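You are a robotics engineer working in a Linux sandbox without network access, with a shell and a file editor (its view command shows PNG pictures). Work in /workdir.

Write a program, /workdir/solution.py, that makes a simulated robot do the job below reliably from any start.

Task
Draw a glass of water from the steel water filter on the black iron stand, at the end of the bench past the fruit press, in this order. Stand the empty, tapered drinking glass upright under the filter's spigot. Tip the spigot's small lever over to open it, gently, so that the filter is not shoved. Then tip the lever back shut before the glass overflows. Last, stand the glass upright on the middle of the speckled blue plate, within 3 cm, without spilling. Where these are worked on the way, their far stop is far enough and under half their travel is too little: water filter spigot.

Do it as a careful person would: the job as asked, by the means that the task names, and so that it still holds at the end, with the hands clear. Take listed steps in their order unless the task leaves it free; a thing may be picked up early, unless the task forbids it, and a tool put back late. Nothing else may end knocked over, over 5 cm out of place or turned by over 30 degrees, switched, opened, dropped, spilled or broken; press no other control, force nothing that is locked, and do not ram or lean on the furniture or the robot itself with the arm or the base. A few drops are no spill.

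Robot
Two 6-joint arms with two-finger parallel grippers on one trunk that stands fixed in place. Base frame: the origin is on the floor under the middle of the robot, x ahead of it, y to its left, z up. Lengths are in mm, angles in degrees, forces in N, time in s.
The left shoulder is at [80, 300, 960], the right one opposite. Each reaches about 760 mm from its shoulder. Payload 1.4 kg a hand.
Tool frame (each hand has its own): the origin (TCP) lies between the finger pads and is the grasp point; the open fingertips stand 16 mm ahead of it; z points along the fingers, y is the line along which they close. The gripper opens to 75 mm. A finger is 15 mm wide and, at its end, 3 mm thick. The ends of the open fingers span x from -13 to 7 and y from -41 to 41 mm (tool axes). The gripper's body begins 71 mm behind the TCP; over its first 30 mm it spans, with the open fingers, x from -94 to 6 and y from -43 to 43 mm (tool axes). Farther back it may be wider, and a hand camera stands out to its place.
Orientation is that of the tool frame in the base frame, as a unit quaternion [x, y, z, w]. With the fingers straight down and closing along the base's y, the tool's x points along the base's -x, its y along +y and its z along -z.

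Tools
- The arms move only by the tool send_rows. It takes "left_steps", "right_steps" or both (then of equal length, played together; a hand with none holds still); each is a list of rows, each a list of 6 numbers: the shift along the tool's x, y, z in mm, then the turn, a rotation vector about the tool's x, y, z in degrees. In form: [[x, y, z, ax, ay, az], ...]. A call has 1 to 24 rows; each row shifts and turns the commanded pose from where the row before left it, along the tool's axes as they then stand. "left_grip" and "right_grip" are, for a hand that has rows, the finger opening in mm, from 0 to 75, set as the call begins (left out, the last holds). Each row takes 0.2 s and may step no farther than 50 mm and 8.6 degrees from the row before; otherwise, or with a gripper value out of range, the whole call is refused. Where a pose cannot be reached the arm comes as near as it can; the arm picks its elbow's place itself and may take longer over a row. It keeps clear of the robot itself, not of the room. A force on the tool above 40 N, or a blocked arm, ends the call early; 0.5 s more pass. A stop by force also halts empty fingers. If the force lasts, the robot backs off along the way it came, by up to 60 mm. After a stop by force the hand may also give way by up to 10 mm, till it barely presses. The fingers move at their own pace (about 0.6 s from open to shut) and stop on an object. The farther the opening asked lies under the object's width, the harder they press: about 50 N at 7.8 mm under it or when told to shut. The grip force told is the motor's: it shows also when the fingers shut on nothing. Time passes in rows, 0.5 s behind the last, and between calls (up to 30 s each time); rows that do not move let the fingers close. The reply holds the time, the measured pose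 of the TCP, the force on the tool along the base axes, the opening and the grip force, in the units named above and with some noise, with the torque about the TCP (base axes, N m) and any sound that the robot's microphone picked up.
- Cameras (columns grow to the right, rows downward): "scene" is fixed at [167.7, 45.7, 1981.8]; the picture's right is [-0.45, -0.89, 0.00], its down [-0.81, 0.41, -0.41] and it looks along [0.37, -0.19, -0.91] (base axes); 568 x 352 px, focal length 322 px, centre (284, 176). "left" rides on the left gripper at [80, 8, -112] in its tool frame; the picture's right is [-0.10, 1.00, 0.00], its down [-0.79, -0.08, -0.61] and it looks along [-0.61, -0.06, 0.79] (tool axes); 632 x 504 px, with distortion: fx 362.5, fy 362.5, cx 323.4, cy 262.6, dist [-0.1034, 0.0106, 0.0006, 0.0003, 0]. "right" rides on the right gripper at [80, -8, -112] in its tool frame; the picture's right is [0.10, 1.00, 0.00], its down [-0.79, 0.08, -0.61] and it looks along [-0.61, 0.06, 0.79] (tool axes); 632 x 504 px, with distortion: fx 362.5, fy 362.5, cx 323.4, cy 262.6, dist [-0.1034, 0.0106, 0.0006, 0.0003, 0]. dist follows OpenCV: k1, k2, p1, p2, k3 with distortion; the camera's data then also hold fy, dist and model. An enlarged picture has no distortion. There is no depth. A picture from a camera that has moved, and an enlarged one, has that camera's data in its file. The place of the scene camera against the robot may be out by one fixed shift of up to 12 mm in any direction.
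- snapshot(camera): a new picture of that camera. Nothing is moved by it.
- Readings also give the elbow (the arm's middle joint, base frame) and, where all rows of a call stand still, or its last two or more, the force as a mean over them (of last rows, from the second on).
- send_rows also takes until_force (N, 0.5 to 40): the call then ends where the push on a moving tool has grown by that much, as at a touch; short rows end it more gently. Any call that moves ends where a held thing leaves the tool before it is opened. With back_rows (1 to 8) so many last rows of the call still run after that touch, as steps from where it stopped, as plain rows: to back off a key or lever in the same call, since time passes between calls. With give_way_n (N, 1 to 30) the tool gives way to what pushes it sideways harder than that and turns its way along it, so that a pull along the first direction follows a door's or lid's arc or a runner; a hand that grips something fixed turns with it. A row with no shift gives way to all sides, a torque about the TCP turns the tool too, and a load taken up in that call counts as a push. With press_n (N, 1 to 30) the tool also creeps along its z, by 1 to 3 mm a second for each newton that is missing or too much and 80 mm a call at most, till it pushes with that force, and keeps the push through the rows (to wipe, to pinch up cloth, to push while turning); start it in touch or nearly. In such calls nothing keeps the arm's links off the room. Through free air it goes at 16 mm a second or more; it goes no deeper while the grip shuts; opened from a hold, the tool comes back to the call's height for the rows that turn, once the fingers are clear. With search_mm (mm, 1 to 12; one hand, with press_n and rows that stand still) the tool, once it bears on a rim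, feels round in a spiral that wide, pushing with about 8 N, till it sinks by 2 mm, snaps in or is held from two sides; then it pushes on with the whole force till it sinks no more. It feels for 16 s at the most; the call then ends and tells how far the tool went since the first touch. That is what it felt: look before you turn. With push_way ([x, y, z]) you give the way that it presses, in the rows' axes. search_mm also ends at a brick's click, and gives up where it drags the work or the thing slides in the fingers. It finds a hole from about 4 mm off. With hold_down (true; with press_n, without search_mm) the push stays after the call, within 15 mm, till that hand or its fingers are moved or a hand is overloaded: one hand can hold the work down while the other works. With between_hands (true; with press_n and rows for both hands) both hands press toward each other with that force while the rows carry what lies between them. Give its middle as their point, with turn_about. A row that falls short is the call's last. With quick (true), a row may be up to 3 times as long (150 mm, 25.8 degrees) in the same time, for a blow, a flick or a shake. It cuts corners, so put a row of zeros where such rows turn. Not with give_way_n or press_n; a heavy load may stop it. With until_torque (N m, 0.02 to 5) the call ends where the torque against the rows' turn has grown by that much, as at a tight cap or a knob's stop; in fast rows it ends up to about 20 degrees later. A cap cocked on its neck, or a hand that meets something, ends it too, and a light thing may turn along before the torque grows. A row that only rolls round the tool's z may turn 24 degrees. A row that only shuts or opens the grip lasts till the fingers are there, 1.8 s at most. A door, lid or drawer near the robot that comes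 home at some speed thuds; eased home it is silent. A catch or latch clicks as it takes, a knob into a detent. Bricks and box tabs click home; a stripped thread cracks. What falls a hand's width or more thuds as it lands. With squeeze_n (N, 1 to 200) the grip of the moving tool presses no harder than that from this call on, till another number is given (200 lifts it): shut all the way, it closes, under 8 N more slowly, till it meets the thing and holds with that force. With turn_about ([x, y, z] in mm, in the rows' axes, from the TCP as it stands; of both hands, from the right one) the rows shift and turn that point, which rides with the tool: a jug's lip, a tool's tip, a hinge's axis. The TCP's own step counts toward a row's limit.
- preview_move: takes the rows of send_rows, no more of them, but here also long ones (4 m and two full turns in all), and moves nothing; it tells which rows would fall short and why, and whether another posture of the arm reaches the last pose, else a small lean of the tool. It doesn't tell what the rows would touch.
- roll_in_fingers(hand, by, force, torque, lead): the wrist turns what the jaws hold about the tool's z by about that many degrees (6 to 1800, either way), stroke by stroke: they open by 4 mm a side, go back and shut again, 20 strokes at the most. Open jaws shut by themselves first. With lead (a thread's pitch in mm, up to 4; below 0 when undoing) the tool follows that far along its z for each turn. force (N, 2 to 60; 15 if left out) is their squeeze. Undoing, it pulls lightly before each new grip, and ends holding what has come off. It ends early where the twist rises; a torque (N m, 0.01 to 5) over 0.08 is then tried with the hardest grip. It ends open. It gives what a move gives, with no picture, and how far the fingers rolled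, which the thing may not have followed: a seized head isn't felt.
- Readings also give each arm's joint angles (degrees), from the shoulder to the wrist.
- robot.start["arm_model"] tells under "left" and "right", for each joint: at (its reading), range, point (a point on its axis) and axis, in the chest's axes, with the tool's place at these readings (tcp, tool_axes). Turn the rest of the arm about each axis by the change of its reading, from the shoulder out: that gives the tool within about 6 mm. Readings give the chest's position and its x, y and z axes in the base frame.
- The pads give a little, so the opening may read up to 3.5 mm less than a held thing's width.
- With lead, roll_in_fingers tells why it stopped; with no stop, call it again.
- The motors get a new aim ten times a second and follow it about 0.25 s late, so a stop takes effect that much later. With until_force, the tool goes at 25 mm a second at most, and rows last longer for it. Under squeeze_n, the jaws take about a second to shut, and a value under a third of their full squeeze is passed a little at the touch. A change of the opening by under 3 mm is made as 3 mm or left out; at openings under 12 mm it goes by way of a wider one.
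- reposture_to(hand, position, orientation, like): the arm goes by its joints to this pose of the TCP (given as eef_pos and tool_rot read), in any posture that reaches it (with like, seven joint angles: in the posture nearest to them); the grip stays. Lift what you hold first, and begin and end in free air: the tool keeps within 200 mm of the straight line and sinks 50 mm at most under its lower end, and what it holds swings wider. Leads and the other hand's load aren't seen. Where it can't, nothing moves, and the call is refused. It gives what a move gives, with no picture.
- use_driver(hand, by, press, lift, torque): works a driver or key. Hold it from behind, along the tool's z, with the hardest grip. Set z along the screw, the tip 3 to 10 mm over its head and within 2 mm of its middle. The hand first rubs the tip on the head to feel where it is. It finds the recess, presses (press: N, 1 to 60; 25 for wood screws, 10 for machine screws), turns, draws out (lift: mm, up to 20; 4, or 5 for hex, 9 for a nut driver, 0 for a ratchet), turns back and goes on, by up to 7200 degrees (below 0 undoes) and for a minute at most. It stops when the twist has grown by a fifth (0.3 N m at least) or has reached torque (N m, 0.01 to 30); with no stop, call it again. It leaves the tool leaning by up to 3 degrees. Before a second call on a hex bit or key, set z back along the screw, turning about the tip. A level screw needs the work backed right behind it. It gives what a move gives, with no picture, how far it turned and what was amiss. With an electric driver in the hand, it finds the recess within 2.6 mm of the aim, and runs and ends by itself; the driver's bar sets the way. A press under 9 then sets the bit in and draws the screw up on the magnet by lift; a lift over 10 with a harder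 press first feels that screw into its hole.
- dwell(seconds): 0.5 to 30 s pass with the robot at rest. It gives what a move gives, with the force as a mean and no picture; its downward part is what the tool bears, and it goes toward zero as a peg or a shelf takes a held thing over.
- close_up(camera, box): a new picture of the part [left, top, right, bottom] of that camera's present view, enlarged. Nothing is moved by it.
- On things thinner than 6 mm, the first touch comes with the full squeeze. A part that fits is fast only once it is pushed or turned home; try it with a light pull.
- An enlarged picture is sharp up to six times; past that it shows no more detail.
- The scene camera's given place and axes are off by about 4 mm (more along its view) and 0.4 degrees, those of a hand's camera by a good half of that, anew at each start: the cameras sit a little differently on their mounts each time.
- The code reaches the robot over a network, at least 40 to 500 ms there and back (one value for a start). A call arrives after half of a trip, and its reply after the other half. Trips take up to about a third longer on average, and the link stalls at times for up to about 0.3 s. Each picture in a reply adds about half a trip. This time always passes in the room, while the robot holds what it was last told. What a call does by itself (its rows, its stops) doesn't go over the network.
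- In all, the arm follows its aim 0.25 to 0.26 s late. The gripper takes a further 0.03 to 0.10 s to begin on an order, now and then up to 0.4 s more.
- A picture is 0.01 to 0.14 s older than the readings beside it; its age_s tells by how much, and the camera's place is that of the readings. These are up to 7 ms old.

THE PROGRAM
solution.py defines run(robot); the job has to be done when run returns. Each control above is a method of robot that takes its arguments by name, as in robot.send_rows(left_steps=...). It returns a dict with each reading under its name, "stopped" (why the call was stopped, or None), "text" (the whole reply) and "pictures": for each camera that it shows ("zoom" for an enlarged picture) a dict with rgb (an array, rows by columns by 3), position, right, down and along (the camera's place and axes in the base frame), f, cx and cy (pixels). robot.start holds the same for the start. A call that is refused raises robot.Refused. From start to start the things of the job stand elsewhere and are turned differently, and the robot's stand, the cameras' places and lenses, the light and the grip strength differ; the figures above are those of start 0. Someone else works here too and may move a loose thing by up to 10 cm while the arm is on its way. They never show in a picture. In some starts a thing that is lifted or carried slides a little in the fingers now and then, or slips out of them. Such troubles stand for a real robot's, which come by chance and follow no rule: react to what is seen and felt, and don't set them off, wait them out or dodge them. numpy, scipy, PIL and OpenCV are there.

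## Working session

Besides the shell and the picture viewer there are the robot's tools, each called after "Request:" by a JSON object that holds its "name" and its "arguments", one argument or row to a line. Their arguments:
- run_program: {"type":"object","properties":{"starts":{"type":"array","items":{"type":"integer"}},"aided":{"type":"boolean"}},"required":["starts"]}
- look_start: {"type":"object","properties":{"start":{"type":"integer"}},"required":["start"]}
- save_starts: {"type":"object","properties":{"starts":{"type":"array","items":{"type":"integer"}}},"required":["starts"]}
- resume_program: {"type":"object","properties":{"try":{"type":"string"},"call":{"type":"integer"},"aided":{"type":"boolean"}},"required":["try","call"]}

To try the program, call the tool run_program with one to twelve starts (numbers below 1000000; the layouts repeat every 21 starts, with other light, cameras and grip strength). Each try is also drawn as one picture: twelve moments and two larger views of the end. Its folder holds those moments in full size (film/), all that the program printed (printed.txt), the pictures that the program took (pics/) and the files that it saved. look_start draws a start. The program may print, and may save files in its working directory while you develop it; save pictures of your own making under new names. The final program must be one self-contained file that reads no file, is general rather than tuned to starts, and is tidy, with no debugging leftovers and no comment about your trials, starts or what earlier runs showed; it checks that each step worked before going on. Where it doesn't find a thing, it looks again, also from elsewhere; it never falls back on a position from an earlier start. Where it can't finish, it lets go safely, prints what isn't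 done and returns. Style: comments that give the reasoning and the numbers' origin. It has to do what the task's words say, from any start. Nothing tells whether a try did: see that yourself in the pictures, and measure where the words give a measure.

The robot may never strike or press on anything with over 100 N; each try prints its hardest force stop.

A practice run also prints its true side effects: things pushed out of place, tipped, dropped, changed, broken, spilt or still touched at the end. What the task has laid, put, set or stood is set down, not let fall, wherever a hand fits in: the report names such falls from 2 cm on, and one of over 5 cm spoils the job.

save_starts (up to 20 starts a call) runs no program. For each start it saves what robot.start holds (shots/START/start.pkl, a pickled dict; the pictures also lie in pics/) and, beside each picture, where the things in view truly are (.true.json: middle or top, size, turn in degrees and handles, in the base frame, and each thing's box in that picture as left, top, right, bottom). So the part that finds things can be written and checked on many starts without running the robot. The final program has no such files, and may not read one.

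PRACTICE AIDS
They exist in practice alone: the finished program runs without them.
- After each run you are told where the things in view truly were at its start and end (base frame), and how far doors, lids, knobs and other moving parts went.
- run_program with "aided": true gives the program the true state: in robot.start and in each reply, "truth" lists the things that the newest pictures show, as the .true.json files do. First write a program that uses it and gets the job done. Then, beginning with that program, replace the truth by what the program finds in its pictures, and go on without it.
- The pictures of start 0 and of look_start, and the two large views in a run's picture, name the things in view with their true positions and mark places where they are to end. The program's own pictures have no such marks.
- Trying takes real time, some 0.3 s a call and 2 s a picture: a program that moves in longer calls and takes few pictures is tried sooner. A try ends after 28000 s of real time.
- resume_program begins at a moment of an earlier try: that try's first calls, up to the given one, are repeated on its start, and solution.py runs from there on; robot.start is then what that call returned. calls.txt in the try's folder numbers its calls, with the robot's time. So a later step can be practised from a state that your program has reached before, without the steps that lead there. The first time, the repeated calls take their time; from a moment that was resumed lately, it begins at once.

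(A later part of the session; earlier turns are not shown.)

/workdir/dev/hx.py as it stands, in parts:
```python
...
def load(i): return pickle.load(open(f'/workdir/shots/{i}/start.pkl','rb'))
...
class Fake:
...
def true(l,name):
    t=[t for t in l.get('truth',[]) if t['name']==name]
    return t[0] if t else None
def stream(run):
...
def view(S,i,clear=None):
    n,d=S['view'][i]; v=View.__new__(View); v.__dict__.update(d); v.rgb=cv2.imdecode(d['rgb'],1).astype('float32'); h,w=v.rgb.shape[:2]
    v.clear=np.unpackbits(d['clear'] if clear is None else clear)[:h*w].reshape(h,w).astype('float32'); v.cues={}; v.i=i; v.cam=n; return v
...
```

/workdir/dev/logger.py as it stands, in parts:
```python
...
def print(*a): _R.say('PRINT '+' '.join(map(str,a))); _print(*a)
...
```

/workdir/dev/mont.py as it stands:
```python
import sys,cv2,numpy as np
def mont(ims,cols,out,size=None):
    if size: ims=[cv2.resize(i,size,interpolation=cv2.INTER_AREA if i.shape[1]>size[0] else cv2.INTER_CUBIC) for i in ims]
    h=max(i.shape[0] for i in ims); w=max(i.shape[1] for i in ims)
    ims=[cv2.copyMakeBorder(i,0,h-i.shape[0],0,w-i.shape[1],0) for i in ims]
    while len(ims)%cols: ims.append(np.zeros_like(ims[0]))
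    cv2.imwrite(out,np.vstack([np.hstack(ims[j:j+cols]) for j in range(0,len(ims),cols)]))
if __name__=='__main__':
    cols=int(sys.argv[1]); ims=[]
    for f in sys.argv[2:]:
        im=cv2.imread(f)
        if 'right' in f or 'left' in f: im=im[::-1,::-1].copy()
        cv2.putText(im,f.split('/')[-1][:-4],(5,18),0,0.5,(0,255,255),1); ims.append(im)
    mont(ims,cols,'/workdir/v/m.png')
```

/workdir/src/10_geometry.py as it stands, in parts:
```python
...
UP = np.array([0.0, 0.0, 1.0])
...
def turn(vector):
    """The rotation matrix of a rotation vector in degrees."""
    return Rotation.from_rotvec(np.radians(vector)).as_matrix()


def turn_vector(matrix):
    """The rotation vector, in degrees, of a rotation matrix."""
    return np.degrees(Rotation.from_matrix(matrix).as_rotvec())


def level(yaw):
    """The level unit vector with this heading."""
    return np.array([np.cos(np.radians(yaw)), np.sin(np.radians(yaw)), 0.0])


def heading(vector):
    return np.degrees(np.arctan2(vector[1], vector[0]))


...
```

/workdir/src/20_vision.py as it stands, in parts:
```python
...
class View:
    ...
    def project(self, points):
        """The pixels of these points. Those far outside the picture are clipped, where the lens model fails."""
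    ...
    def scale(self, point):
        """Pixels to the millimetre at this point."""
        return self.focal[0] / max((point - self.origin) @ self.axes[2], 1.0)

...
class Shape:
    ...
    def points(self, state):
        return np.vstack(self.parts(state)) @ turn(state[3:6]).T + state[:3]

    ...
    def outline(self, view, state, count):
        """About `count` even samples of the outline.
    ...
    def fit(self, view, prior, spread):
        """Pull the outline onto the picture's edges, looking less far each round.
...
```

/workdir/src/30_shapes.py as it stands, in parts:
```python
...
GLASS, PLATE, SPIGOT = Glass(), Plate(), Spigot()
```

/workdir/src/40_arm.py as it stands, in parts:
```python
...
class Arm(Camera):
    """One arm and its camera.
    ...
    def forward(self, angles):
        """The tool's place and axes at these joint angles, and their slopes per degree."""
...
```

```bash
cd /workdir/dev; cat > u4.py <<'E'
from hx import *
import os
rows=[]
runs=[os.path.basename(os.path.dirname(f)) for f in sorted(glob.glob('/workdir/runs/*/stream.pkl')) if f.split('/')[3][:3]>='024']
runs=runs[int(sys.argv[1])::2]
for run in runs:
    S=stream(run)
    for j,n,st,q,guess,slack,spread,clear in S['fit']:
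        if n!='Glass' or slack==0 or q<0.6: continue
        v=view(S,j,clear)
        if v.cam=='scene': continue
        mid=lambda s: s[:3]+turn(s[3:6])@(57*UP)
        d=mid(st)-v.origin; D=np.linalg.norm(d)
        res=[]
        for k in (0.88,0.92,0.96,1.0,1.04,1.08,1.12):
            seed=np.r_[st[:3]+d*(k-1),st[3:]]
            s2,q2=GLASS.fit(v,seed,spread)
            res.append((np.linalg.norm(mid(s2)-v.origin)/D,q2))
        rows.append((run,j,v.cam,D,q,res))
pickle.dump(rows,open(f'/tmp/u4_{sys.argv[1]}.pkl','wb'))
E
(python3 u4.py 0 & python3 u4.py 1; wait); cat > u5.py <<'E'
import pickle,numpy as np
np.set_printoptions(precision=2,suppress=True,linewidth=200)
rows=sum((pickle.load(open(f'/tmp/u4_{k}.pkl','rb')) for k in (0,1)),[])
print(len(rows))
far=[];near=[]
for run,j,cam,D,q,res in rows:
    f=[b for a,b in res if a>1.03]; n=[b for a,b in res if a<0.97]
    far.append(max(f,default=0)-q); near.append(max(n,default=0)-q)
    if max(n,default=0)>q-0.25 or max(f,default=0)>q-0.04: print(run,j,cam,int(D),'%.2f'%q,' '.join('%.2f:%.2f'%r for r in res))
print('far-q',np.percentile(far,[5,25,50,75,95,99,100]));print('near-q',np.percentile(near,[5,25,50,75,95,99,100]))
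E
python3 u5.py
```

```text
474
024_start43 76 left 750 0.86 0.96:0.73 0.96:0.73 1.00:0.86 1.00:0.85 1.00:0.86 1.00:0.86 1.08:0.24
024_start43 77 left 748 0.84 0.93:0.78 0.96:0.64 0.97:0.66 1.00:0.84 1.00:0.82 1.00:0.84 1.08:0.49
024_start43 86 left 748 0.85 0.93:0.84 0.96:0.66 0.96:0.65 1.00:0.85 1.00:0.86 1.00:0.89 1.12:0.31
024_start47 42 left 758 0.84 0.89:0.41 0.97:0.69 1.00:0.84 1.00:0.84 1.00:0.84 1.00:0.81 1.10:0.31
024_start49 46 left 743 0.81 0.89:0.47 0.96:0.70 1.00:0.82 1.00:0.82 1.00:0.80 1.00:0.82 1.11:0.41
025_start14 53 left 748 0.89 0.95:0.74 0.95:0.75 1.00:0.84 1.00:0.83 1.00:0.83 0.99:0.46 0.99:0.44
025_start16 47 left 753 0.84 0.93:0.77 0.95:0.70 1.00:0.87 1.00:0.87 1.00:0.86 1.00:0.87 1.12:0.31
025_start16 48 left 751 0.75 0.89:0.41 0.95:0.74 1.00:0.72 1.00:0.75 1.00:0.75 1.00:0.78 1.08:0.63
025_start16 60 left 752 0.86 0.93:0.83 0.93:0.83 0.95:0.61 1.00:0.86 1.00:0.86 1.00:0.86 1.13:0.27
025_start19 43 left 754 0.87 0.90:0.45 0.95:0.69 1.00:0.87 1.00:0.87 1.00:0.87 1.00:0.87 1.13:0.42
025_start19 44 left 701 0.83 0.88:0.17 0.92:0.25 1.00:0.81 1.00:0.81 1.00:0.82 1.10:0.47 1.08:0.82
025_start19 80 right 171 0.83 0.91:0.44 0.97:0.59 1.00:0.86 1.00:0.83 1.00:0.83 1.09:0.66 1.09:0.66
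026_start1013 45 left 761 0.87 0.89:0.47 0.96:0.68 1.00:0.86 1.00:0.86 1.00:0.86 1.00:0.86 1.08:0.61
026_start1013 46 left 759 0.81 0.93:0.80 0.97:0.66 0.97:0.64 1.00:0.80 1.00:0.79 1.00:0.81 1.07:0.54
026_start1013 58 left 757 0.84 0.89:0.44 0.93:0.66 0.97:0.69 1.00:0.72 1.00:0.72 1.13:0.38 1.13:0.44
026_start118 48 left 747 0.89 0.90:0.43 0.95:0.76 1.00:0.89 1.00:0.89 1.00:0.89 1.00:0.89 1.12:0.45
026_start38 46 left 742 0.84 0.93:0.82 0.93:0.82 1.00:0.85 1.00:0.85 1.00:0.85 1.00:0.83 1.14:0.30
026_start38 47 left 741 0.85 0.93:0.81 0.94:0.77 0.94:0.77 1.00:0.84 1.00:0.85 1.00:0.85 1.13:0.25
026_start38 56 left 741 0.89 0.93:0.91 0.94:0.47 0.93:0.91 1.00:0.89 1.00:0.89 1.04:0.71 1.13:0.23
026_start63 49 left 738 0.85 0.89:0.47 0.96:0.72 1.00:0.84 1.00:0.81 1.00:0.81 0.99:0.47 1.08:0.33
026_start63 50 left 735 0.78 0.90:0.45 0.95:0.69 1.00:0.76 1.00:0.76 1.00:0.76 1.00:0.76 1.11:0.42
026_start63 60 left 734 0.83 0.89:0.47 0.93:0.66 0.97:0.73 1.00:0.82 1.00:0.83 1.11:0.41 1.13:0.35
027_start100 47 left 748 0.83 0.88:0.44 0.95:0.74 1.00:0.82 1.00:0.81 1.00:0.81 0.98:0.49 1.11:0.28
027_start100 48 left 694 0.82 0.89:0.36 0.93:0.20 1.00:0.83 1.00:0.83 1.00:0.82 1.06:0.66 1.07:0.78
027_start85 49 left 758 0.84 0.93:0.79 0.97:0.68 0.97:0.68 1.00:0.86 1.00:0.82 1.00:0.84 1.11:0.41
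027_start92 46 left 754 0.82 0.90:0.43 0.94:0.71 1.00:0.82 1.00:0.82 1.00:0.82 0.98:0.44 1.08:0.69
027_start92 50 left 753 0.91 0.93:0.89 0.93:0.88 1.00:0.90 1.00:0.90 1.00:0.90 1.00:0.90 1.05:0.59
027_start92 51 left 700 0.84 0.89:0.28 0.97:0.66 1.00:0.84 1.00:0.83 1.00:0.84 1.11:0.55 1.12:0.56
027_start92 60 left 697 0.87 0.88:0.26 0.93:0.63 1.00:0.87 1.00:0.88 1.00:0.87 1.12:0.60 1.12:0.60
028_start105 48 left 737 0.86 0.93:0.85 0.95:0.76 1.00:0.86 1.00:0.86 1.00:0.86 1.00:0.86 1.08:0.59
028_start113 171 right 149 0.63 0.89:0.36 0.94:0.33 0.96:0.67 1.00:0.63 1.04:0.51 1.10:0.33 1.15:0.57
031_start220 50 left 745 0.85 0.93:0.79 0.95:0.67 1.00:0.82 1.00:0.84 1.00:0.82 1.00:0.82 1.00:0.42
024_start45 48 left 743 0.87 0.95:0.81 0.95:0.81 1.00:0.87 1.00:0.88 1.00:0.88 0.97:0.49 1.07:0.46
024_start45 49 left 743 0.89 0.93:0.83 0.93:0.83 0.93:0.83 1.00:0.89 1.00:0.89 1.00:0.46 1.14:0.29
024_start45 58 left 691 0.92 0.86:0.12 1.00:0.93 1.00:0.93 1.00:0.93 1.00:0.93 1.08:0.75 1.08:0.91
024_start48 50 left 748 0.91 0.93:0.78 0.95:0.60 1.00:0.89 1.00:0.92 1.00:0.89 0.98:0.48 1.01:0.58
024_start55 46 left 744 0.81 0.89:0.44 0.97:0.67 1.00:0.79 1.00:0.81 1.00:0.81 0.99:0.40 1.08:0.58
024_start55 47 left 690 0.83 0.89:0.13 0.93:0.26 1.00:0.83 1.00:0.84 1.00:0.83 1.07:0.83 1.07:0.73
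025_start15 46 left 750 0.85 0.92:0.46 0.95:0.72 1.00:0.83 1.00:0.84 1.00:0.84 1.00:0.84 1.08:0.78
025_start15 47 left 697 0.76 0.88:0.12 0.93:0.23 1.00:0.76 1.00:0.76 1.00:0.76 1.07:0.75 1.07:0.75
025_start18 45 left 736 0.88 0.88:0.44 0.96:0.72 1.00:0.88 1.00:0.88 1.00:0.88 1.00:0.88 1.12:0.42
025_start18 46 left 735 0.78 0.93:0.75 0.95:0.66 1.00:0.77 1.00:0.78 1.00:0.78 1.00:0.73 1.12:0.26
025_start18 56 left 733 0.78 0.89:0.42 0.93:0.64 1.00:0.71 1.00:0.69 1.00:0.70 1.08:0.49 1.14:0.42
025_start3 44 left 741 0.90 0.93:0.82 0.95:0.76 1.00:0.88 1.00:0.89 1.00:0.90 0.98:0.47 1.08:0.71
025_start3 45 left 740 0.79 0.93:0.74 0.94:0.71 0.98:0.72 1.00:0.77 1.00:0.74 1.00:0.81 1.12:0.27
025_start3 55 left 740 0.89 0.93:0.90 0.93:0.90 0.96:0.75 1.00:0.89 1.00:0.89 1.00:0.89 1.11:0.33
026_start106 47 left 751 0.88 0.93:0.64 0.96:0.66 1.00:0.89 1.00:0.89 1.00:0.88 0.99:0.47 1.10:0.42
026_start20 50 left 737 0.82 0.88:0.42 0.97:0.65 1.00:0.82 1.00:0.82 1.00:0.82 1.00:0.82 1.00:0.44
026_start65 53 left 755 0.90 0.90:0.44 0.93:0.86 1.00:0.88 1.00:0.88 1.00:0.88 0.98:0.44 1.08:0.68
026_start65 76 left 762 0.88 0.93:0.86 0.93:0.86 1.00:0.86 1.00:0.86 1.00:0.86 0.97:0.49 1.06:0.60
027_start84 106 left 736 0.84 0.91:0.41 0.95:0.73 1.00:0.84 1.00:0.83 1.00:0.81 0.99:0.43 0.98:0.45
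027_start84 143 right 324 0.75 0.91:0.37 0.96:0.56 1.00:0.74 1.00:0.74 1.00:0.74 1.11:0.57 1.11:0.57
027_start84 145 right 200 0.60 0.90:0.39 0.94:0.45 1.00:0.60 1.00:0.60 1.01:0.60 1.09:0.55 1.09:0.53
027_start84 148 right 183 0.66 0.89:0.27 0.96:0.47 0.98:0.51 1.00:0.65 1.02:0.53 1.09:0.50 1.09:0.50
027_start84 159 right 377 0.76 0.88:0.44 0.93:0.54 0.96:0.67 1.00:0.76 1.00:0.76 1.02:0.67 1.09:0.37
027_start84 181 right 179 0.70 0.92:0.52 0.96:0.53 0.99:0.62 1.00:0.69 1.00:0.69 1.04:0.62 1.04:0.64
027_start84 191 right 579 0.78 0.86:0.43 0.94:0.66 0.97:0.70 1.00:0.78 1.00:0.78 1.00:0.75 1.08:0.34
027_start84 205 right 340 0.79 0.89:0.46 0.90:0.45 0.96:0.75 1.00:0.79 1.00:0.79 1.00:0.57 1.04:0.52
027_start84 214 right 538 0.77 0.89:0.38 0.90:0.36 1.00:0.75 1.00:0.78 1.00:0.78 1.07:0.72 1.07:0.74
027_start84 217 right 341 0.78 0.90:0.44 0.90:0.45 0.96:0.74 1.00:0.78 1.00:0.78 1.01:0.59 1.06:0.46
027_start89 10 right 203 0.80 0.91:0.34 0.97:0.97 1.00:0.80 1.00:0.80 1.00:0.80 1.05:0.59 1.06:0.56
027_start89 13 right 292 0.73 0.94:0.97 0.94:0.97 0.94:0.97 1.00:0.70 1.00:0.70 1.00:0.70 1.06:0.35
027_start89 45 left 753 0.86 0.93:0.77 0.95:0.74 1.00:0.83 1.00:0.84 1.00:0.84 1.00:0.84 1.07:0.62
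027_start98 51 left 750 0.87 0.94:0.76 0.94:0.76 1.00:0.88 1.00:0.86 1.00:0.87 1.00:0.87 1.17:0.22
027_start98 52 left 748 0.80 0.89:0.47 0.95:0.74 1.00:0.79 1.00:0.78 1.00:0.78 1.00:0.78 1.07:0.62
028_start110 45 left 761 0.86 0.90:0.47 0.97:0.71 1.00:0.86 1.00:0.85 1.00:0.86 1.00:0.86 1.11:0.40
028_start110 46 left 759 0.88 0.93:0.85 0.96:0.64 0.96:0.66 1.00:0.88 1.00:0.88 1.00:0.87 1.10:0.31
028_start110 55 left 759 0.90 0.93:0.84 0.93:0.48 0.96:0.67 1.00:0.90 1.00:0.90 1.05:0.65 1.06:0.58
028_start110 79 right 253 0.73 0.87:0.28 0.97:0.38 1.00:0.73 1.00:0.73 1.03:0.53 1.08:0.45 1.07:0.71
028_start110 81 right 206 0.66 0.90:0.19 0.96:0.46 0.98:0.51 1.00:0.65 1.05:0.62 1.09:0.53 1.09:0.51
028_start110 83 right 170 0.70 0.90:0.43 0.95:0.45 1.00:0.70 1.02:0.65 1.03:0.62 1.09:0.55 1.09:0.64
028_start127 46 left 746 0.87 0.91:0.43 0.96:0.68 1.00:0.86 1.00:0.86 1.00:0.86 1.00:0.86 1.08:0.64
028_start127 114 left 745 0.86 0.94:0.74 0.96:0.59 1.00:0.86 1.00:0.86 1.00:0.86 0.99:0.52 1.06:0.62
far-q [-0.46 -0.33 -0.26 -0.2  -0.09 -0.03 -0.01]
near-q [-0.7  -0.54 -0.44 -0.36 -0.06  0.    0.25]
```

```bash
cd /workdir/dev; cat > u6.py <<'E'
from hx import *
import os
rows=[]
runs=[os.path.basename(os.path.dirname(f)) for f in sorted(glob.glob('/workdir/runs/*/stream.pkl')) if f.split('/')[3][:3]>='024']
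runs=runs[int(sys.argv[1])::2]
rim=lambda s: s[:3]+turn(s[3:6])@(115*UP)
def moved(v,st,k,tilt):
    r=v.origin+(rim(st)-v.origin)*k
    return np.r_[r-turn(tilt)@(115*UP),tilt]
for run in runs:
    S=stream(run)
    for j,n,st,q,guess,slack,spread,clear in S['fit']:
        if n!='Glass' or slack==0 or q<0.6: continue
        v=view(S,j,clear)
        D=np.linalg.norm(rim(st)-v.origin)
        def res(s,k,t):
            s2,q2=GLASS.fit(v,moved(v,s,k,t),spread); return s2,np.linalg.norm(rim(s2)-v.origin)/D,q2
        a=res(st,0.925,st[3:]); b=res(st,0.925,guess[3:])
        f=res(st,1.08,st[3:])
        c=res(f[0],0.925,f[0][3:]); d=res(f[0],0.925,guess[3:])
        rows.append((run,j,v.cam,D,q,[x[1:] for x in (a,b,f,c,d)]))
pickle.dump(rows,open(f'/tmp/u4_{sys.argv[1]}.pkl','wb'))
E
(python3 u6.py 0 & python3 u6.py 1; wait); cat > u7.py <<'E'
import pickle,numpy as np
np.set_printoptions(precision=2,suppress=True,linewidth=200)
rows=sum((pickle.load(open(f'/tmp/u4_{k}.pkl','rb')) for k in (0,1)),[])
print(len(rows))
for name,sel in (('watch-inner',lambda r:r[2]=='left' and r[3]>715),('watch-true',lambda r:r[2]=='left' and 650<r[3]<=715),('scene',lambda r:r[2]=='scene'),('near',lambda r:r[2]!='scene' and r[3]<650)):
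    R=[r for r in rows if sel(r)]; print(name,len(R))
    for k in (0,1):
        print('  seed',k,'scale',np.percentile([r[5][k][0] for r in R],[0,5,25,50,75,95,100]),'dq',np.percentile([r[5][k][1]-r[4] for r in R if r[5][k][0]<0.96] or [9],[0,5,25,50,75,95,99,100]))
    R2=[r for r in R if r[5][2][0]>1.04 and r[5][2][1]>r[4]-0.15]
    if R2:
      for k in (3,4): print('  from inner',len(R2),k,np.percentile([r[5][k][0] for r in R2],[0,5,25,50,75,95,100]),np.percentile([r[5][k][1]-r[5][2][1] for r in R2],[0,5,25,50,75,95,100]))
for r in rows:
    if r[3]<650 or r[2]=='scene':
        if any(a<0.96 and b>r[4]-0.2 for a,b in r[5][:2]): print(r[:3],int(r[3]),'%.2f'%r[4],' '.join('%.2f:%.2f'%x for x in r[5]))
E
python3 u7.py
```

```text
502
watch-inner 54
  seed 0 scale [0.93 0.93 0.93 0.93 0.93 0.93 0.94] dq [-0.19 -0.16 -0.12 -0.05 -0.02  0.01  0.04  0.05]
  seed 1 scale [0.93 0.93 0.93 0.93 0.93 0.93 0.94] dq [-0.25 -0.21 -0.14 -0.07 -0.02  0.01  0.04  0.05]
  from inner 4 3 [1. 1. 1. 1. 1. 1. 1.] [0.08 0.09 0.1  0.12 0.12 0.12 0.12]
  from inner 4 4 [1. 1. 1. 1. 1. 1. 1.] [-0.14 -0.1   0.05  0.12  0.12  0.13  0.13]
watch-true 51
  seed 0 scale [0.91 0.92 0.92 0.93 0.93 0.93 0.93] dq [-0.4  -0.37 -0.35 -0.32 -0.28 -0.26 -0.23 -0.22]
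  seed 1 scale [0.91 0.91 0.92 0.93 0.93 0.93 0.93] dq [-0.41 -0.37 -0.35 -0.31 -0.28 -0.24 -0.22 -0.22]
  from inner 39 3 [0.98 0.98 0.99 1.   1.   1.   1.  ] [-0.12 -0.05  0.03  0.06  0.1   0.14  0.15]
  from inner 39 4 [0.98 0.98 0.99 1.   1.   1.   1.  ] [-0.12 -0.04  0.03  0.06  0.09  0.13  0.15]
scene 28
  seed 0 scale [0.97 0.99 1.   1.   1.   1.   1.  ] dq [9. 9. 9. 9. 9. 9. 9. 9.]
  seed 1 scale [0.96 0.99 1.   1.   1.   1.   1.  ] dq [-0.24 -0.24 -0.24 -0.24 -0.24 -0.24 -0.24 -0.24]
near 369
  seed 0 scale [0.92 0.92 0.93 0.93 0.93 0.95 1.01] dq [-0.64 -0.53 -0.44 -0.39 -0.35 -0.24 -0.07  0.25]
  seed 1 scale [0.91 0.92 0.93 0.93 0.93 0.95 1.01] dq [-0.65 -0.53 -0.45 -0.4  -0.35 -0.23 -0.08  0.25]
  from inner 56 3 [0.99 1.   1.   1.   1.   1.01 1.02] [-0.11 -0.04  0.03  0.1   0.12  0.15  0.16]
  from inner 56 4 [0.97 1.   1.   1.   1.   1.   1.04] [-0.1  -0.01  0.02  0.1   0.13  0.15  0.15]
('025_start19', 80, 'right') 185 0.83 0.93:0.64 0.93:0.63 1.08:0.67 1.00:0.83 1.00:0.83
('027_start84', 145, 'right') 209 0.60 0.94:0.50 0.95:0.47 1.08:0.70 1.00:0.61 1.00:0.60
('027_start84', 159, 'right') 368 0.76 0.93:0.69 0.93:0.69 1.00:0.76 0.93:0.69 0.93:0.69
('027_start84', 163, 'right') 330 0.80 0.93:0.69 0.93:0.69 1.00:0.81 0.93:0.69 0.93:0.69
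('027_start84', 181, 'right') 196 0.70 0.93:0.66 0.92:0.53 1.05:0.65 0.99:0.53 0.97:0.63
('027_start84', 191, 'right') 564 0.78 0.94:0.75 0.94:0.76 1.00:0.76 0.94:0.76 0.94:0.76
('027_start84', 195, 'right') 330 0.79 0.93:0.68 0.93:0.68 1.00:0.78 0.93:0.68 0.93:0.68
('027_start84', 205, 'right') 329 0.79 0.93:0.70 0.93:0.70 1.00:0.79 0.93:0.70 0.93:0.70
('027_start84', 217, 'right') 330 0.78 0.93:0.70 0.93:0.70 1.00:0.76 0.93:0.70 0.93:0.70
('027_start84', 227, 'right') 330 0.78 0.93:0.69 0.93:0.69 1.00:0.77 0.93:0.69 0.93:0.69
('027_start89', 13, 'right') 269 0.73 0.93:0.97 0.93:0.97 1.00:0.71 0.93:0.97 0.93:0.97
('028_start110', 81, 'right') 215 0.66 0.95:0.53 0.95:0.53 1.07:0.65 1.00:0.64 1.00:0.65
('028_start110', 85, 'right') 169 0.60 0.97:0.50 0.96:0.45 1.03:0.51 0.98:0.43 0.95:0.55
```

```bash
cd /workdir/dev; cat > u8.py <<'E'
from hx import *
rim=lambda s: s[:3]+turn(s[3:6])@(115*UP)
ims=[]
for run,js in (('027_start84',(145,159,181,205)),('027_start89',(13,)),('028_start110',(81,))):
    S=stream(run)
    for j,n,st,q,guess,slack,spread,clear in S['fit']:
        if n=='Glass' and j in js:
            v=view(S,j,clear)
            s2,q2=GLASS.fit(v,np.r_[st[:3]+0.075*(v.origin-rim(st)),st[3:]],spread)
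            t=true(S['call'][j],'drinking glass')
            print(run,j,st,q,s2,q2,t and (t['centre'],t['foot_top_z'],t['tilt']))
            im=v.rgb[:,:,::-1].astype('uint8').copy()
            for s,c in ((st,(0,0,255)),(s2,(0,255,0))):
                w,n=GLASS.outline(v,s,100)
                for x in v.project(w@GLASS.points(s)): cv2.circle(im,(int(x[0]),int(x[1])),1,c,-1)
            ims.append(im[::-1,::-1].copy())
mont(ims,3,'/workdir/v/m.png')
E
python3 u8.py
```

```text
027_start84 145 [ 702.1 -458.9  909.8   -1.1   -3.     0. ] 0.6 [ 692.7 -458.8  905.8   -1.4   -3.9    0. ] 0.5 ([696.0, -457.0, 968.0], [910.0, 1025.0], 0)
027_start84 159 [ 754.3 -468.9  886.     1.3    2.4    0. ] 0.7610062893081762 [ 728.4 -463.6  889.6    1.1    2.9    0. ] 0.6855345911949685 ([745.0, -469.0, 968.0], [910.0, 1025.0], 0)
027_start84 181 [ 752.3 -469.1  910.1   -0.1    2.5    0. ] 0.7 [ 744.8 -469.2  904.6   -0.1    0.1    0. ] 0.6625 ([745.0, -469.0, 968.0], [910.0, 1025.0], 0)
027_start84 205 [ 765.3 -476.7  904.     0.     0.     0. ] 0.7861635220125787 [ 742.2 -471.8  906.4    0.2    0.5    0. ] 0.7044025157232704 ([745.0, -469.0, 968.0], [910.0, 1025.0], 0)
027_start89 13 [ 467.3 -410.3  907.1   -0.2   -0.3    0. ] 0.7267080745341615 [ 451.  -399.8  912.6    0.6    0.8    0. ] 0.975 ([476.0, -405.0, 968.0], [910.0, 1025.0], 0)
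028_start110 81 [ 673.6 -451.3  911.2   -0.5   -2.6    0. ] 0.6645962732919255 [ 660.  -450.5  905.6   -0.3   -1.1    0. ] 0.525 ([694.0, -451.0, 968.0], [910.0, 1025.0], 0)
```

View /workdir/v/m.png

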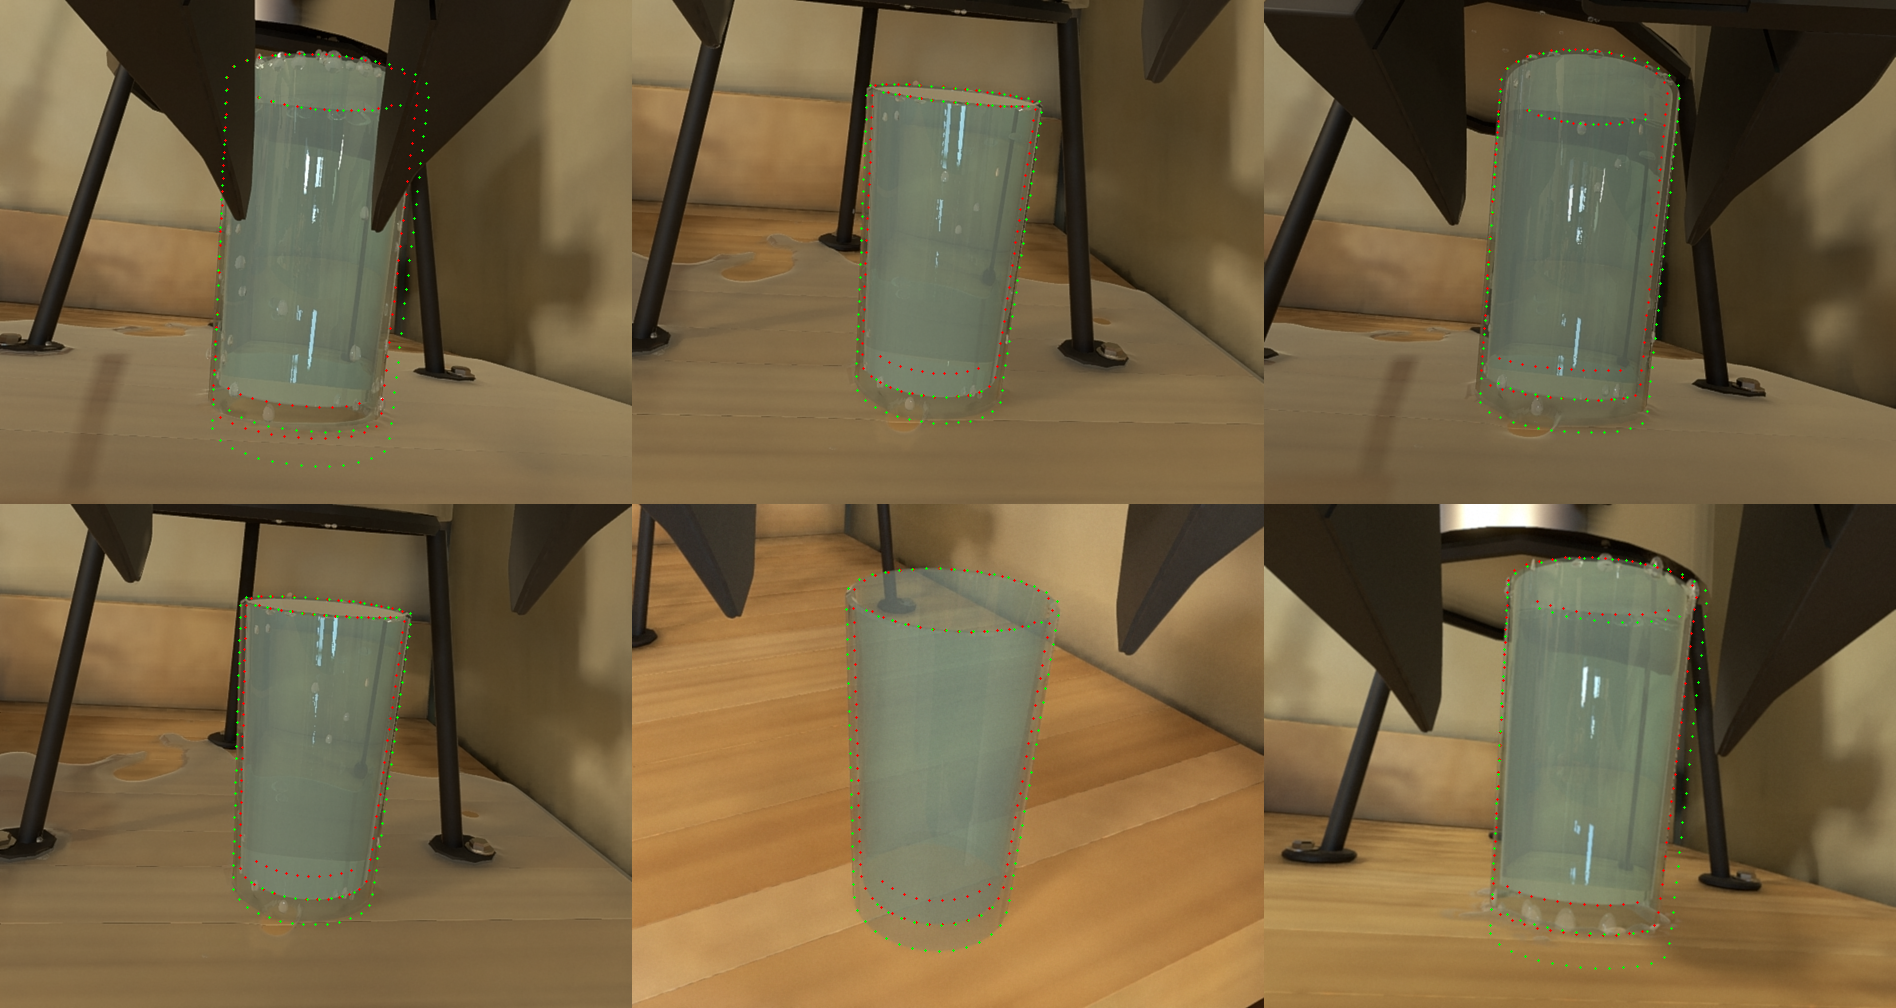

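```bash
cd /workdir/dev; cat > u9.py <<'E'
from hx import *
import os
runs=[os.path.basename(os.path.dirname(f)) for f in sorted(glob.glob('/workdir/runs/*/stream.pkl')) if f.split('/')[3][:3]>='024']
out=[]
for run in runs:
    S=stream(run); k=0; piv=None
    for c in S['call'].values():
        t=true(c,'water filter spigot')
        if t and piv is None: piv=np.array(t['pivot'])
    for j,n,st,q,guess,slack,spread,clear in S['fit']:
        if n!='Spigot' or q<0.7: continue
        if S['view'][j][0]=='scene': continue
        out.append((run,k,j,S['view'][j],st,q,guess,slack,spread,clear,piv)); k+=1
        if k==5: break
pickle.dump(out,open('/tmp/spig.pkl','wb')); print(len(out))
E
python3 u9.py; cat > u10.py <<'E'
from hx import *
out=pickle.load(open('/tmp/spig.pkl','rb'))
class Lin(Spigot):
    cue='lin'; step=0.3
res={}
for run,k,j,vw,st,q,guess,slack,spread,clear,piv in out:
    v=view({'view':{j:vw}},j,clear)
    g=cv2.GaussianBlur(v.rgb,(0,0),0.7)[...,:2].sum(2)
    r=[]
    D=np.linalg.norm(piv-v.origin)
    r+=[D,v.scale(piv),np.linalg.norm(st[:3]-v.origin)-D,st[6],q]
    for off in (60,400):
        v.cues[('lin',0.7)]=(-np.log(g+2*off)*(off+80)/92).astype('float32')
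        s2,q2=Lin().fit(v,st,spread)
        r+=[np.linalg.norm(s2[:3]-v.origin)-D,s2[6],q2]
    res.setdefault(k,[]).append(r)
np.set_printoptions(precision=2)
for k,r in res.items(): print(k,len(r),np.mean(r,0),'\n     ',np.std(r,0))
E
python3 u10.py
```

```text
155
0 31 [250.08   2.61  10.98 -19.77   0.93  10.24 -20.15   0.93   9.15 -20.99   0.93] 
      [38.45  0.18  2.15  1.47  0.02  2.2   1.32  0.02  2.09  1.2   0.02]
1 31 [245.72   5.59   5.26 -21.5    0.95   4.65 -22.05   0.95   3.9  -22.8    0.94] 
      [8.99 0.56 7.85 1.23 0.02 7.81 1.31 0.02 7.85 1.34 0.02]
2 31 [177.98   4.72   2.74 -23.8    0.94   2.38 -25.18   0.93   1.85 -24.64   0.94] 
      [22.95  0.59  6.8   4.53  0.04  6.76  1.87  0.04  6.76  1.5   0.03]
3 31 [152.12   4.89   3.51 -26.33   0.99   3.15 -25.89   0.99   2.73 -25.4    0.99] 
      [24.88  0.22  5.34  1.33  0.02  5.36  1.19  0.02  5.35  0.93  0.02]
4 31 [165.13   4.69   3.08 -25.72   0.89   2.76 -25.59   0.89   2.29 -25.04   0.88] 
      [23.    0.56  6.1   1.74  0.03  6.08  1.59  0.04  6.07  1.2   0.04]
```

```bash
cd /workdir/dev; cat > u11.py <<'E'
from hx import *
out=pickle.load(open('/tmp/spig.pkl','rb'))
res={}; ims=[]
for run,k,j,vw,st,q,guess,slack,spread,clear,piv in out:
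    v=view({'view':{j:vw}},j,clear)
    D=np.linalg.norm(piv-v.origin); d=lambda s: np.linalg.norm(s[:3]-v.origin)
    r=[D,d(st)-D,st[6],q]
    s2,q2=SPIGOT.fit(v,np.r_[st[:6],-25],np.r_[spread[:6],0]); r+=[d(s2)-d(st),s2[2]-st[2],s2[4]-st[4],q2]
    res.setdefault(k,[]).append(r)
    if k in(1,3) and run in('031_start220','028_start127','026_start20'):
        im=cv2.resize(np.clip(v.rgb[:,:,::-1]*1.6,0,255).astype('uint8'),None,fx=2,fy=2,interpolation=cv2.INTER_CUBIC)
        w,n=SPIGOT.outline(v,st,160); P=v.project(w@SPIGOT.points(st))*2+0.5
        for x in P: cv2.circle(im,(int(round(x[0])),int(round(x[1]))),1,(0,255,0),-1)
        c=P.mean(0).astype(int); im=np.pad(im,((400,400),(400,400),(0,0)))[c[1]:c[1]+800,c[0]+130:c[0]+670]
        ims.append(im[::-1,::-1].copy())
np.set_printoptions(precision=2)
for k,r in res.items(): print(k,len(r),np.mean(r,0),'\n     ',np.std(r,0))
mont(ims[:4],4,'/workdir/v/m.png')
E
python3 u11.py
```

```text
0 31 [250.08  10.98 -19.77   0.93  -1.85  -0.06  -0.14   0.91] 
      [38.45  2.15  1.47  0.02  1.04  0.26  0.5   0.03]
1 31 [245.72   5.26 -21.5    0.95  -0.88   0.01  -0.06   0.94] 
      [8.99 7.85 1.23 0.02 0.87 0.1  0.16 0.02]
2 31 [177.98   2.74 -23.8    0.94  -0.26   0.01  -0.12   0.92] 
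      [22.95  6.8   4.53  0.04  0.71  0.15  0.25  0.04]
3 31 [152.12   3.51 -26.33   0.99  -0.22  -0.11  -0.1    0.99] 
      [24.88  5.34  1.33  0.02  0.12  0.05  0.06  0.02]
4 31 [165.13   3.08 -25.72   0.89  -0.32  -0.03  -0.08   0.89] 
      [23.    6.1   1.74  0.03  0.75  0.07  0.11  0.03]
```

View /workdir/v/m.png

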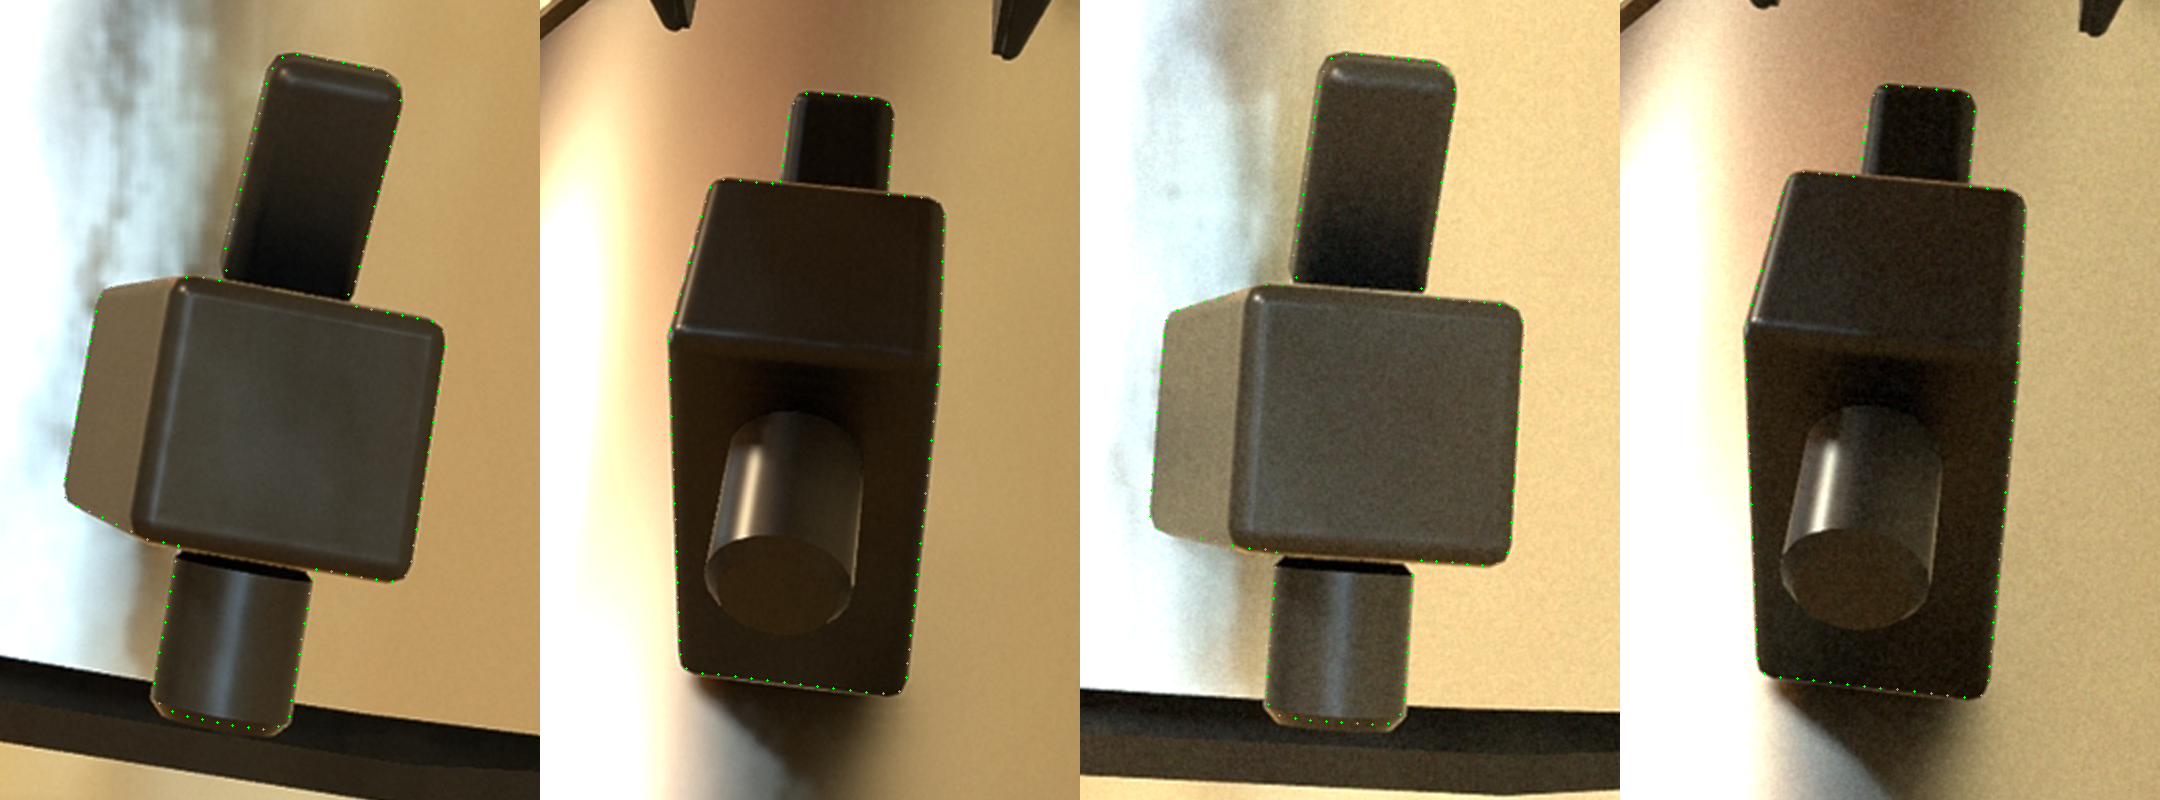

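```bash
cd /workdir/dev; cat > u12.py <<'E'
from hx import *
import os,re
runs=[os.path.basename(os.path.dirname(f)) for f in sorted(glob.glob('/workdir/runs/*/stream.pkl')) if f.split('/')[3][:3]>='025']
seqs=[]; picks=[]
for run in runs:
    S=stream(run); arms={n:Arm(Fake(S['start']),n) for n in ('left','right')}
    where={}
    for l in open(f'/workdir/runs/{run}/fits.txt'):
        m=re.match(r'\[(\d+)\] \S+ (\S+)',l)
        if m: where[int(m[1])]=m[2]
    cur=[]; prev=None
    fits={f[0]:f for f in S['fit']}
    for l in S['lead']:
        w=where.get(l['i'],'')
        a=arms[l['name']]; p,ax,_=a.forward(l['goal'])
        if w.endswith('pick>grip') and l['i']-1 in fits:
            f=fits[l['i']-1]; st=f[2]; yaw=heading(prevl['axes'][:,2])
            P,A=prevl['place'],prevl['axes']; R=turn(st[3:6]).T
            rel=R@(P-st[:3]); z=R@A[:,2]
            picks.append((run,l['i'],rel@level(yaw)+4,rel@level(yaw+90),rel[2]-66,-np.degrees(np.arcsin(z[2]))-25))
        prevl=l
        if not w.endswith('reach'): 
            if cur: seqs.append(cur); cur=[]
            continue
        e=(run,l['i'],w,np.linalg.norm(p-l['place']),np.linalg.norm(turn_vector(ax@l['axes'].T)),l['goal']-l['angles'],l['sag'])
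        if cur and (l['i']!=cur[-1][1]+1 or np.linalg.norm(p-prev)>1): seqs.append(cur); cur=[]
        cur.append(e); prev=p
pickle.dump((seqs,picks),open('/tmp/u12.pkl','wb'))
E
python3 u12.py; cat > u13.py <<'E'
import pickle,numpy as np
np.set_printoptions(precision=1,suppress=True,linewidth=200)
seqs,picks=pickle.load(open('/tmp/u12.pkl','rb'))
print('lengths',np.bincount([len(s) for s in seqs]))
for k in range(5):
    E=[s[k] for s in seqs if len(s)>k]
    print(k,len(E),'mm',np.percentile([e[3] for e in E],[50,90,99,100]),'deg',np.percentile([e[4] for e in E],[50,90,99,100]),'lag',np.abs([e[5] for e in E]).max(0),'sag',np.abs([e[6] for e in E]).max(0))
for s in seqs:
    if len(s)>=4 or any(e[3]>7 for e in s[1:]) or np.abs(s[-1][6]).max()>1.49: print(s[0][:3],' '.join('%.1f/%.1f'%e[3:5] for e in s),s[-1][5],s[-1][6])
P=np.array([p[2:] for p in picks]); print(len(P),P.mean(0),P.std(0)); print(np.percentile(np.linalg.norm(P[:,:3],axis=1),[50,75,90,95,100]),np.percentile(np.abs(P[:,3]),[50,90,100]))
for p in picks:
    if np.linalg.norm(p[2:5])>4.5 or abs(p[5])>1.8: print(p[:2],np.array(p[2:]))
E
python3 u13.py | cut -c1-200 | head -90
```

```text
lengths [  0 692  84  10   3   8]
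0 797 mm [ 1.9  4.3  8.9 15.9] deg [0.4 0.7 1.3 2.8] lag [0.7 1.7 1.5 1.9 1.1 1.1] sag [0.4 1.3 1.5 1.5 0.9 1.1]
1 105 mm [ 1.7  4.  10.7 13.4] deg [0.3 0.6 2.1 2.3] lag [0.3 0.6 0.8 2.  0.6 0.4] sag [0.4 1.  1.4 1.5 0.8 0.9]
2 21 mm [ 2.8  8.3 11.7 12.3] deg [0.5 1.8 2.2 2.3] lag [0.2 0.5 0.7 1.9 0.4 0.2] sag [0.3 1.  1.4 1.5 0.6 0.9]
3 11 mm [ 3.6  9.5 11.4 11.6] deg [0.5 2.2 2.4 2.5] lag [0.2 0.5 0.7 2.2 0.4 0.2] sag [0.3 1.5 1.2 1.5 0.8 0.4]
4 8 mm [ 5.7 10.2 11.7 11.9] deg [1.  2.3 2.5 2.5] lag [0.2 0.4 1.1 2.3 0.5 0.2] sag [0.4 1.5 1.2 1.5 0.9 0.5]
('025_start19', 124, 'carry_onto_plate>carry>reach') 8.6/1.5 8.0/1.7 8.0/1.7 7.8/1.7 7.8/1.7 [0.2 0.1 0.1 1.5 0.1 0. ] [ 0.4  0.3  0.7  1.5 -0.7  0.5]
('026_start1013', 53, 'fill_glass>draw_water>reach') 2.4/0.7 2.3/0.3 4.0/0.5 1.9/0.2 [ 0.1 -0.2 -0.1  0.5  0.1  0.1] [ 0.2 -0.5 -0.3  0.9  0.2 -0.2]
('026_start5006', 54, 'fill_glass>draw_water>reach') 2.9/0.5 6.6/0.6 4.0/0.6 3.2/0.5 1.8/0.2 [ 0.1 -0.   0.1  0.1 -0.   0. ] [ 0.  -0.4 -0.1  0.3  0.1 -0. ]
('026_start63', 90, 'fetch_glass>pick>reach') 2.6/0.2 6.4/0.7 2.8/0.2 2.3/0.4 [ 0.  -0.1 -0.5  0.8 -0.3  0.1] [ 0.  -0.2  0.1  0.1 -0.3  0.2]
('027_start84', 27, 'stand_under_spigot>carry>reach') 9.6/1.4 8.9/2.1 8.3/1.8 8.4/1.5 7.7/1.5 [ 0.   0.1  0.2  1.2 -0.1 -0. ] [0.  0.7 0.9 1.5 0.2 0.1]
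('027_start84', 176, 'fetch_glass>pick>reach') 4.5/0.7 2.9/0.3 4.1/1.0 7.0/0.8 3.7/0.3 [-0.2 -0.2  1.1 -0.7 -0.5 -0. ] [ 0.   0.2  0.5 -0.5 -0.   0.1]
('027_start85', 91, 'fetch_glass>carry>reach') 15.9/2.8 13.4/2.3 12.3/2.3 11.6/2.5 11.9/2.5 [-0.1  0.4 -0.1  2.3 -0.   0.1] [ 0.   1.5  1.1  1.5 -0.2  0.2]
('027_start85', 120, 'fetch_glass>carry>reach') 10.9/1.8 10.7/2.1 9.5/2.1 9.5/2.2 9.5/2.2 [-0.   0.1 -0.   2.  -0.3 -0. ] [ 0.1  0.7  1.2  1.5 -0.9  0.3]
('027_start85', 153, 'fetch_glass>carry>reach') 1.4/0.6 [-0.1 -0.2  0.5 -0.9 -0.  -0.1] [ 0.1 -0.4  0.7 -1.5  0.3  0.1]
('027_start98', 59, 'fill_glass>draw_water>reach') 2.4/0.6 3.6/0.5 4.3/0.6 1.4/0.3 [-0.1  0.3 -0.2 -0.1 -0.3 -0.1] [-0.1 -0.4 -0.  -0.2 -0.1 -0. ]
('028_start113', 54, 'fill_glass>draw_water>reach') 3.4/0.6 3.0/0.3 4.4/0.6 2.8/0.3 3.0/0.4 [0.2 0.  0.1 0.2 0.1 0. ] [-0.  -0.1 -0.3  0.1 -0.1 -0. ]
('028_start113', 148, 'avoid_rim>carry>reach') 15.5/1.8 4.6/0.6 3.8/0.5 3.6/0.4 3.0/0.4 [ 0.1  0.2  0.1 -0.2 -0.2 -0.2] [ 0.   0.4 -0.4 -0.1 -0.  -0.2]
('028_start113', 177, 'carry_onto_plate>carry>reach') 1.9/0.2 [ 0.   0.1 -0.7  0.9  0.   0. ] [ 0.1  0.7 -1.5  1.3  0.1  0.2]
('028_start127', 81, 'draw_water>sight_lever>reach') 4.0/1.0 3.5/0.6 2.6/0.5 [-0.1 -0.1  0.  -0.3  0.1 -0.1] [-0.1  0.7  0.7 -1.5  0.3  0.9]
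('028_start127', 85, 'draw_water>sight_lever>reach') 2.1/0.5 [-0.   0.5 -0.6 -0.3 -0.  -0.2] [-0.1  1.2  0.1 -1.5  0.3  0.7]
('028_start127', 87, 'fill_glass>draw_water>reach') 1.3/0.2 [ 0.1  0.1 -0.2 -0.   0.  -0.1] [-0.1  1.3 -0.1 -1.5  0.3  0.6]
('028_start127', 118, 'draw_water>sight_lever>reach') 4.1/1.0 2.7/0.6 [ 0.1 -0.1  0.  -0.3  0.1 -0.3] [-0.1  0.8  0.7 -1.5  0.2  0.9]
('028_start127', 124, 'fill_glass>draw_water>reach') 0.8/0.2 [-0.   0.2 -0.2 -0.2  0.   0.1] [-0.2  1.2  0.  -1.5  0.2  1. ]
('028_start127', 155, 'fetch_glass>carry>reach') 6.3/1.3 1.9/0.5 [-0.  -0.  -0.1 -0.   0.3 -0.4] [-0.2 -0.3  0.8 -1.5 -0.2  0.6]
('028_start127', 158, 'fetch_glass>carry>reach') 0.8/0.4 [ 0.   0.1  0.1 -0.3 -0.2 -0.3] [-0.2 -0.2  0.9 -1.5 -0.4  0.3]
('028_start127', 160, 'fetch_glass>carry>reach') 1.2/0.5 [-0.1  0.   0.1 -0.4 -0.2  0.4] [-0.3 -0.2  1.  -1.5 -0.6  0.7]
('028_start127', 162, 'fetch_glass>carry>reach') 1.0/0.4 [ 0.   0.1  0.  -0.4 -0.1 -0.3] [-0.3 -0.1  1.  -1.5 -0.6  0.4]
('028_start127', 166, 'carry_onto_plate>carry>reach') 3.4/0.5 [-0.1 -0.3 -0.1 -0.2  0.1 -0.1] [-0.4 -0.4  1.  -1.5 -0.5  0.4]
('028_start127', 168, 'carry_onto_plate>carry>reach') 1.4/0.3 [ 0.   0.2 -0.  -0.4  0.3  0.1] [-0.4 -0.1  0.9 -1.5 -0.3  0.5]
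('028_start127', 170, 'carry_onto_plate>carry>reach') 3.1/0.6 [ 0.1 -0.2 -0.1 -0.2 -0.1 -0.3] [-0.3 -0.4  0.9 -1.5 -0.4  0.3]
('028_start127', 172, 'carry_onto_plate>carry>reach') 1.6/0.3 [-0.   0.3  0.2 -0.8  0.1  0. ] [-0.3 -0.1  1.1 -1.5 -0.3  0.3]
('028_start127', 175, 'carry_onto_plate>carry>reach') 5.3/1.1 2.4/0.5 [ 0.   0.  -0.1 -0.4 -0.2 -0. ] [-0.1 -0.   0.8 -1.5 -0.3  0.3]
('028_start127', 179, 'set_down>carry>reach') 3.7/0.9 1.5/0.4 [ 0.   0.1  0.  -0.5 -0.1  0.2] [-0.2  0.3  0.6 -1.5 -0.1  0.2]
58 [-0.3 -0.1  0.  -0.3] [2.  1.3 1.2 0.7]
[ 1.3  2.1  3.1  4.1 11.5] [0.3 1.  4.1]
('028_start110', 86) [-11.3   0.7   2.2  -4.1]
('028_start113', 172) [-9.7 -0.8  3.7 -1. ]
```

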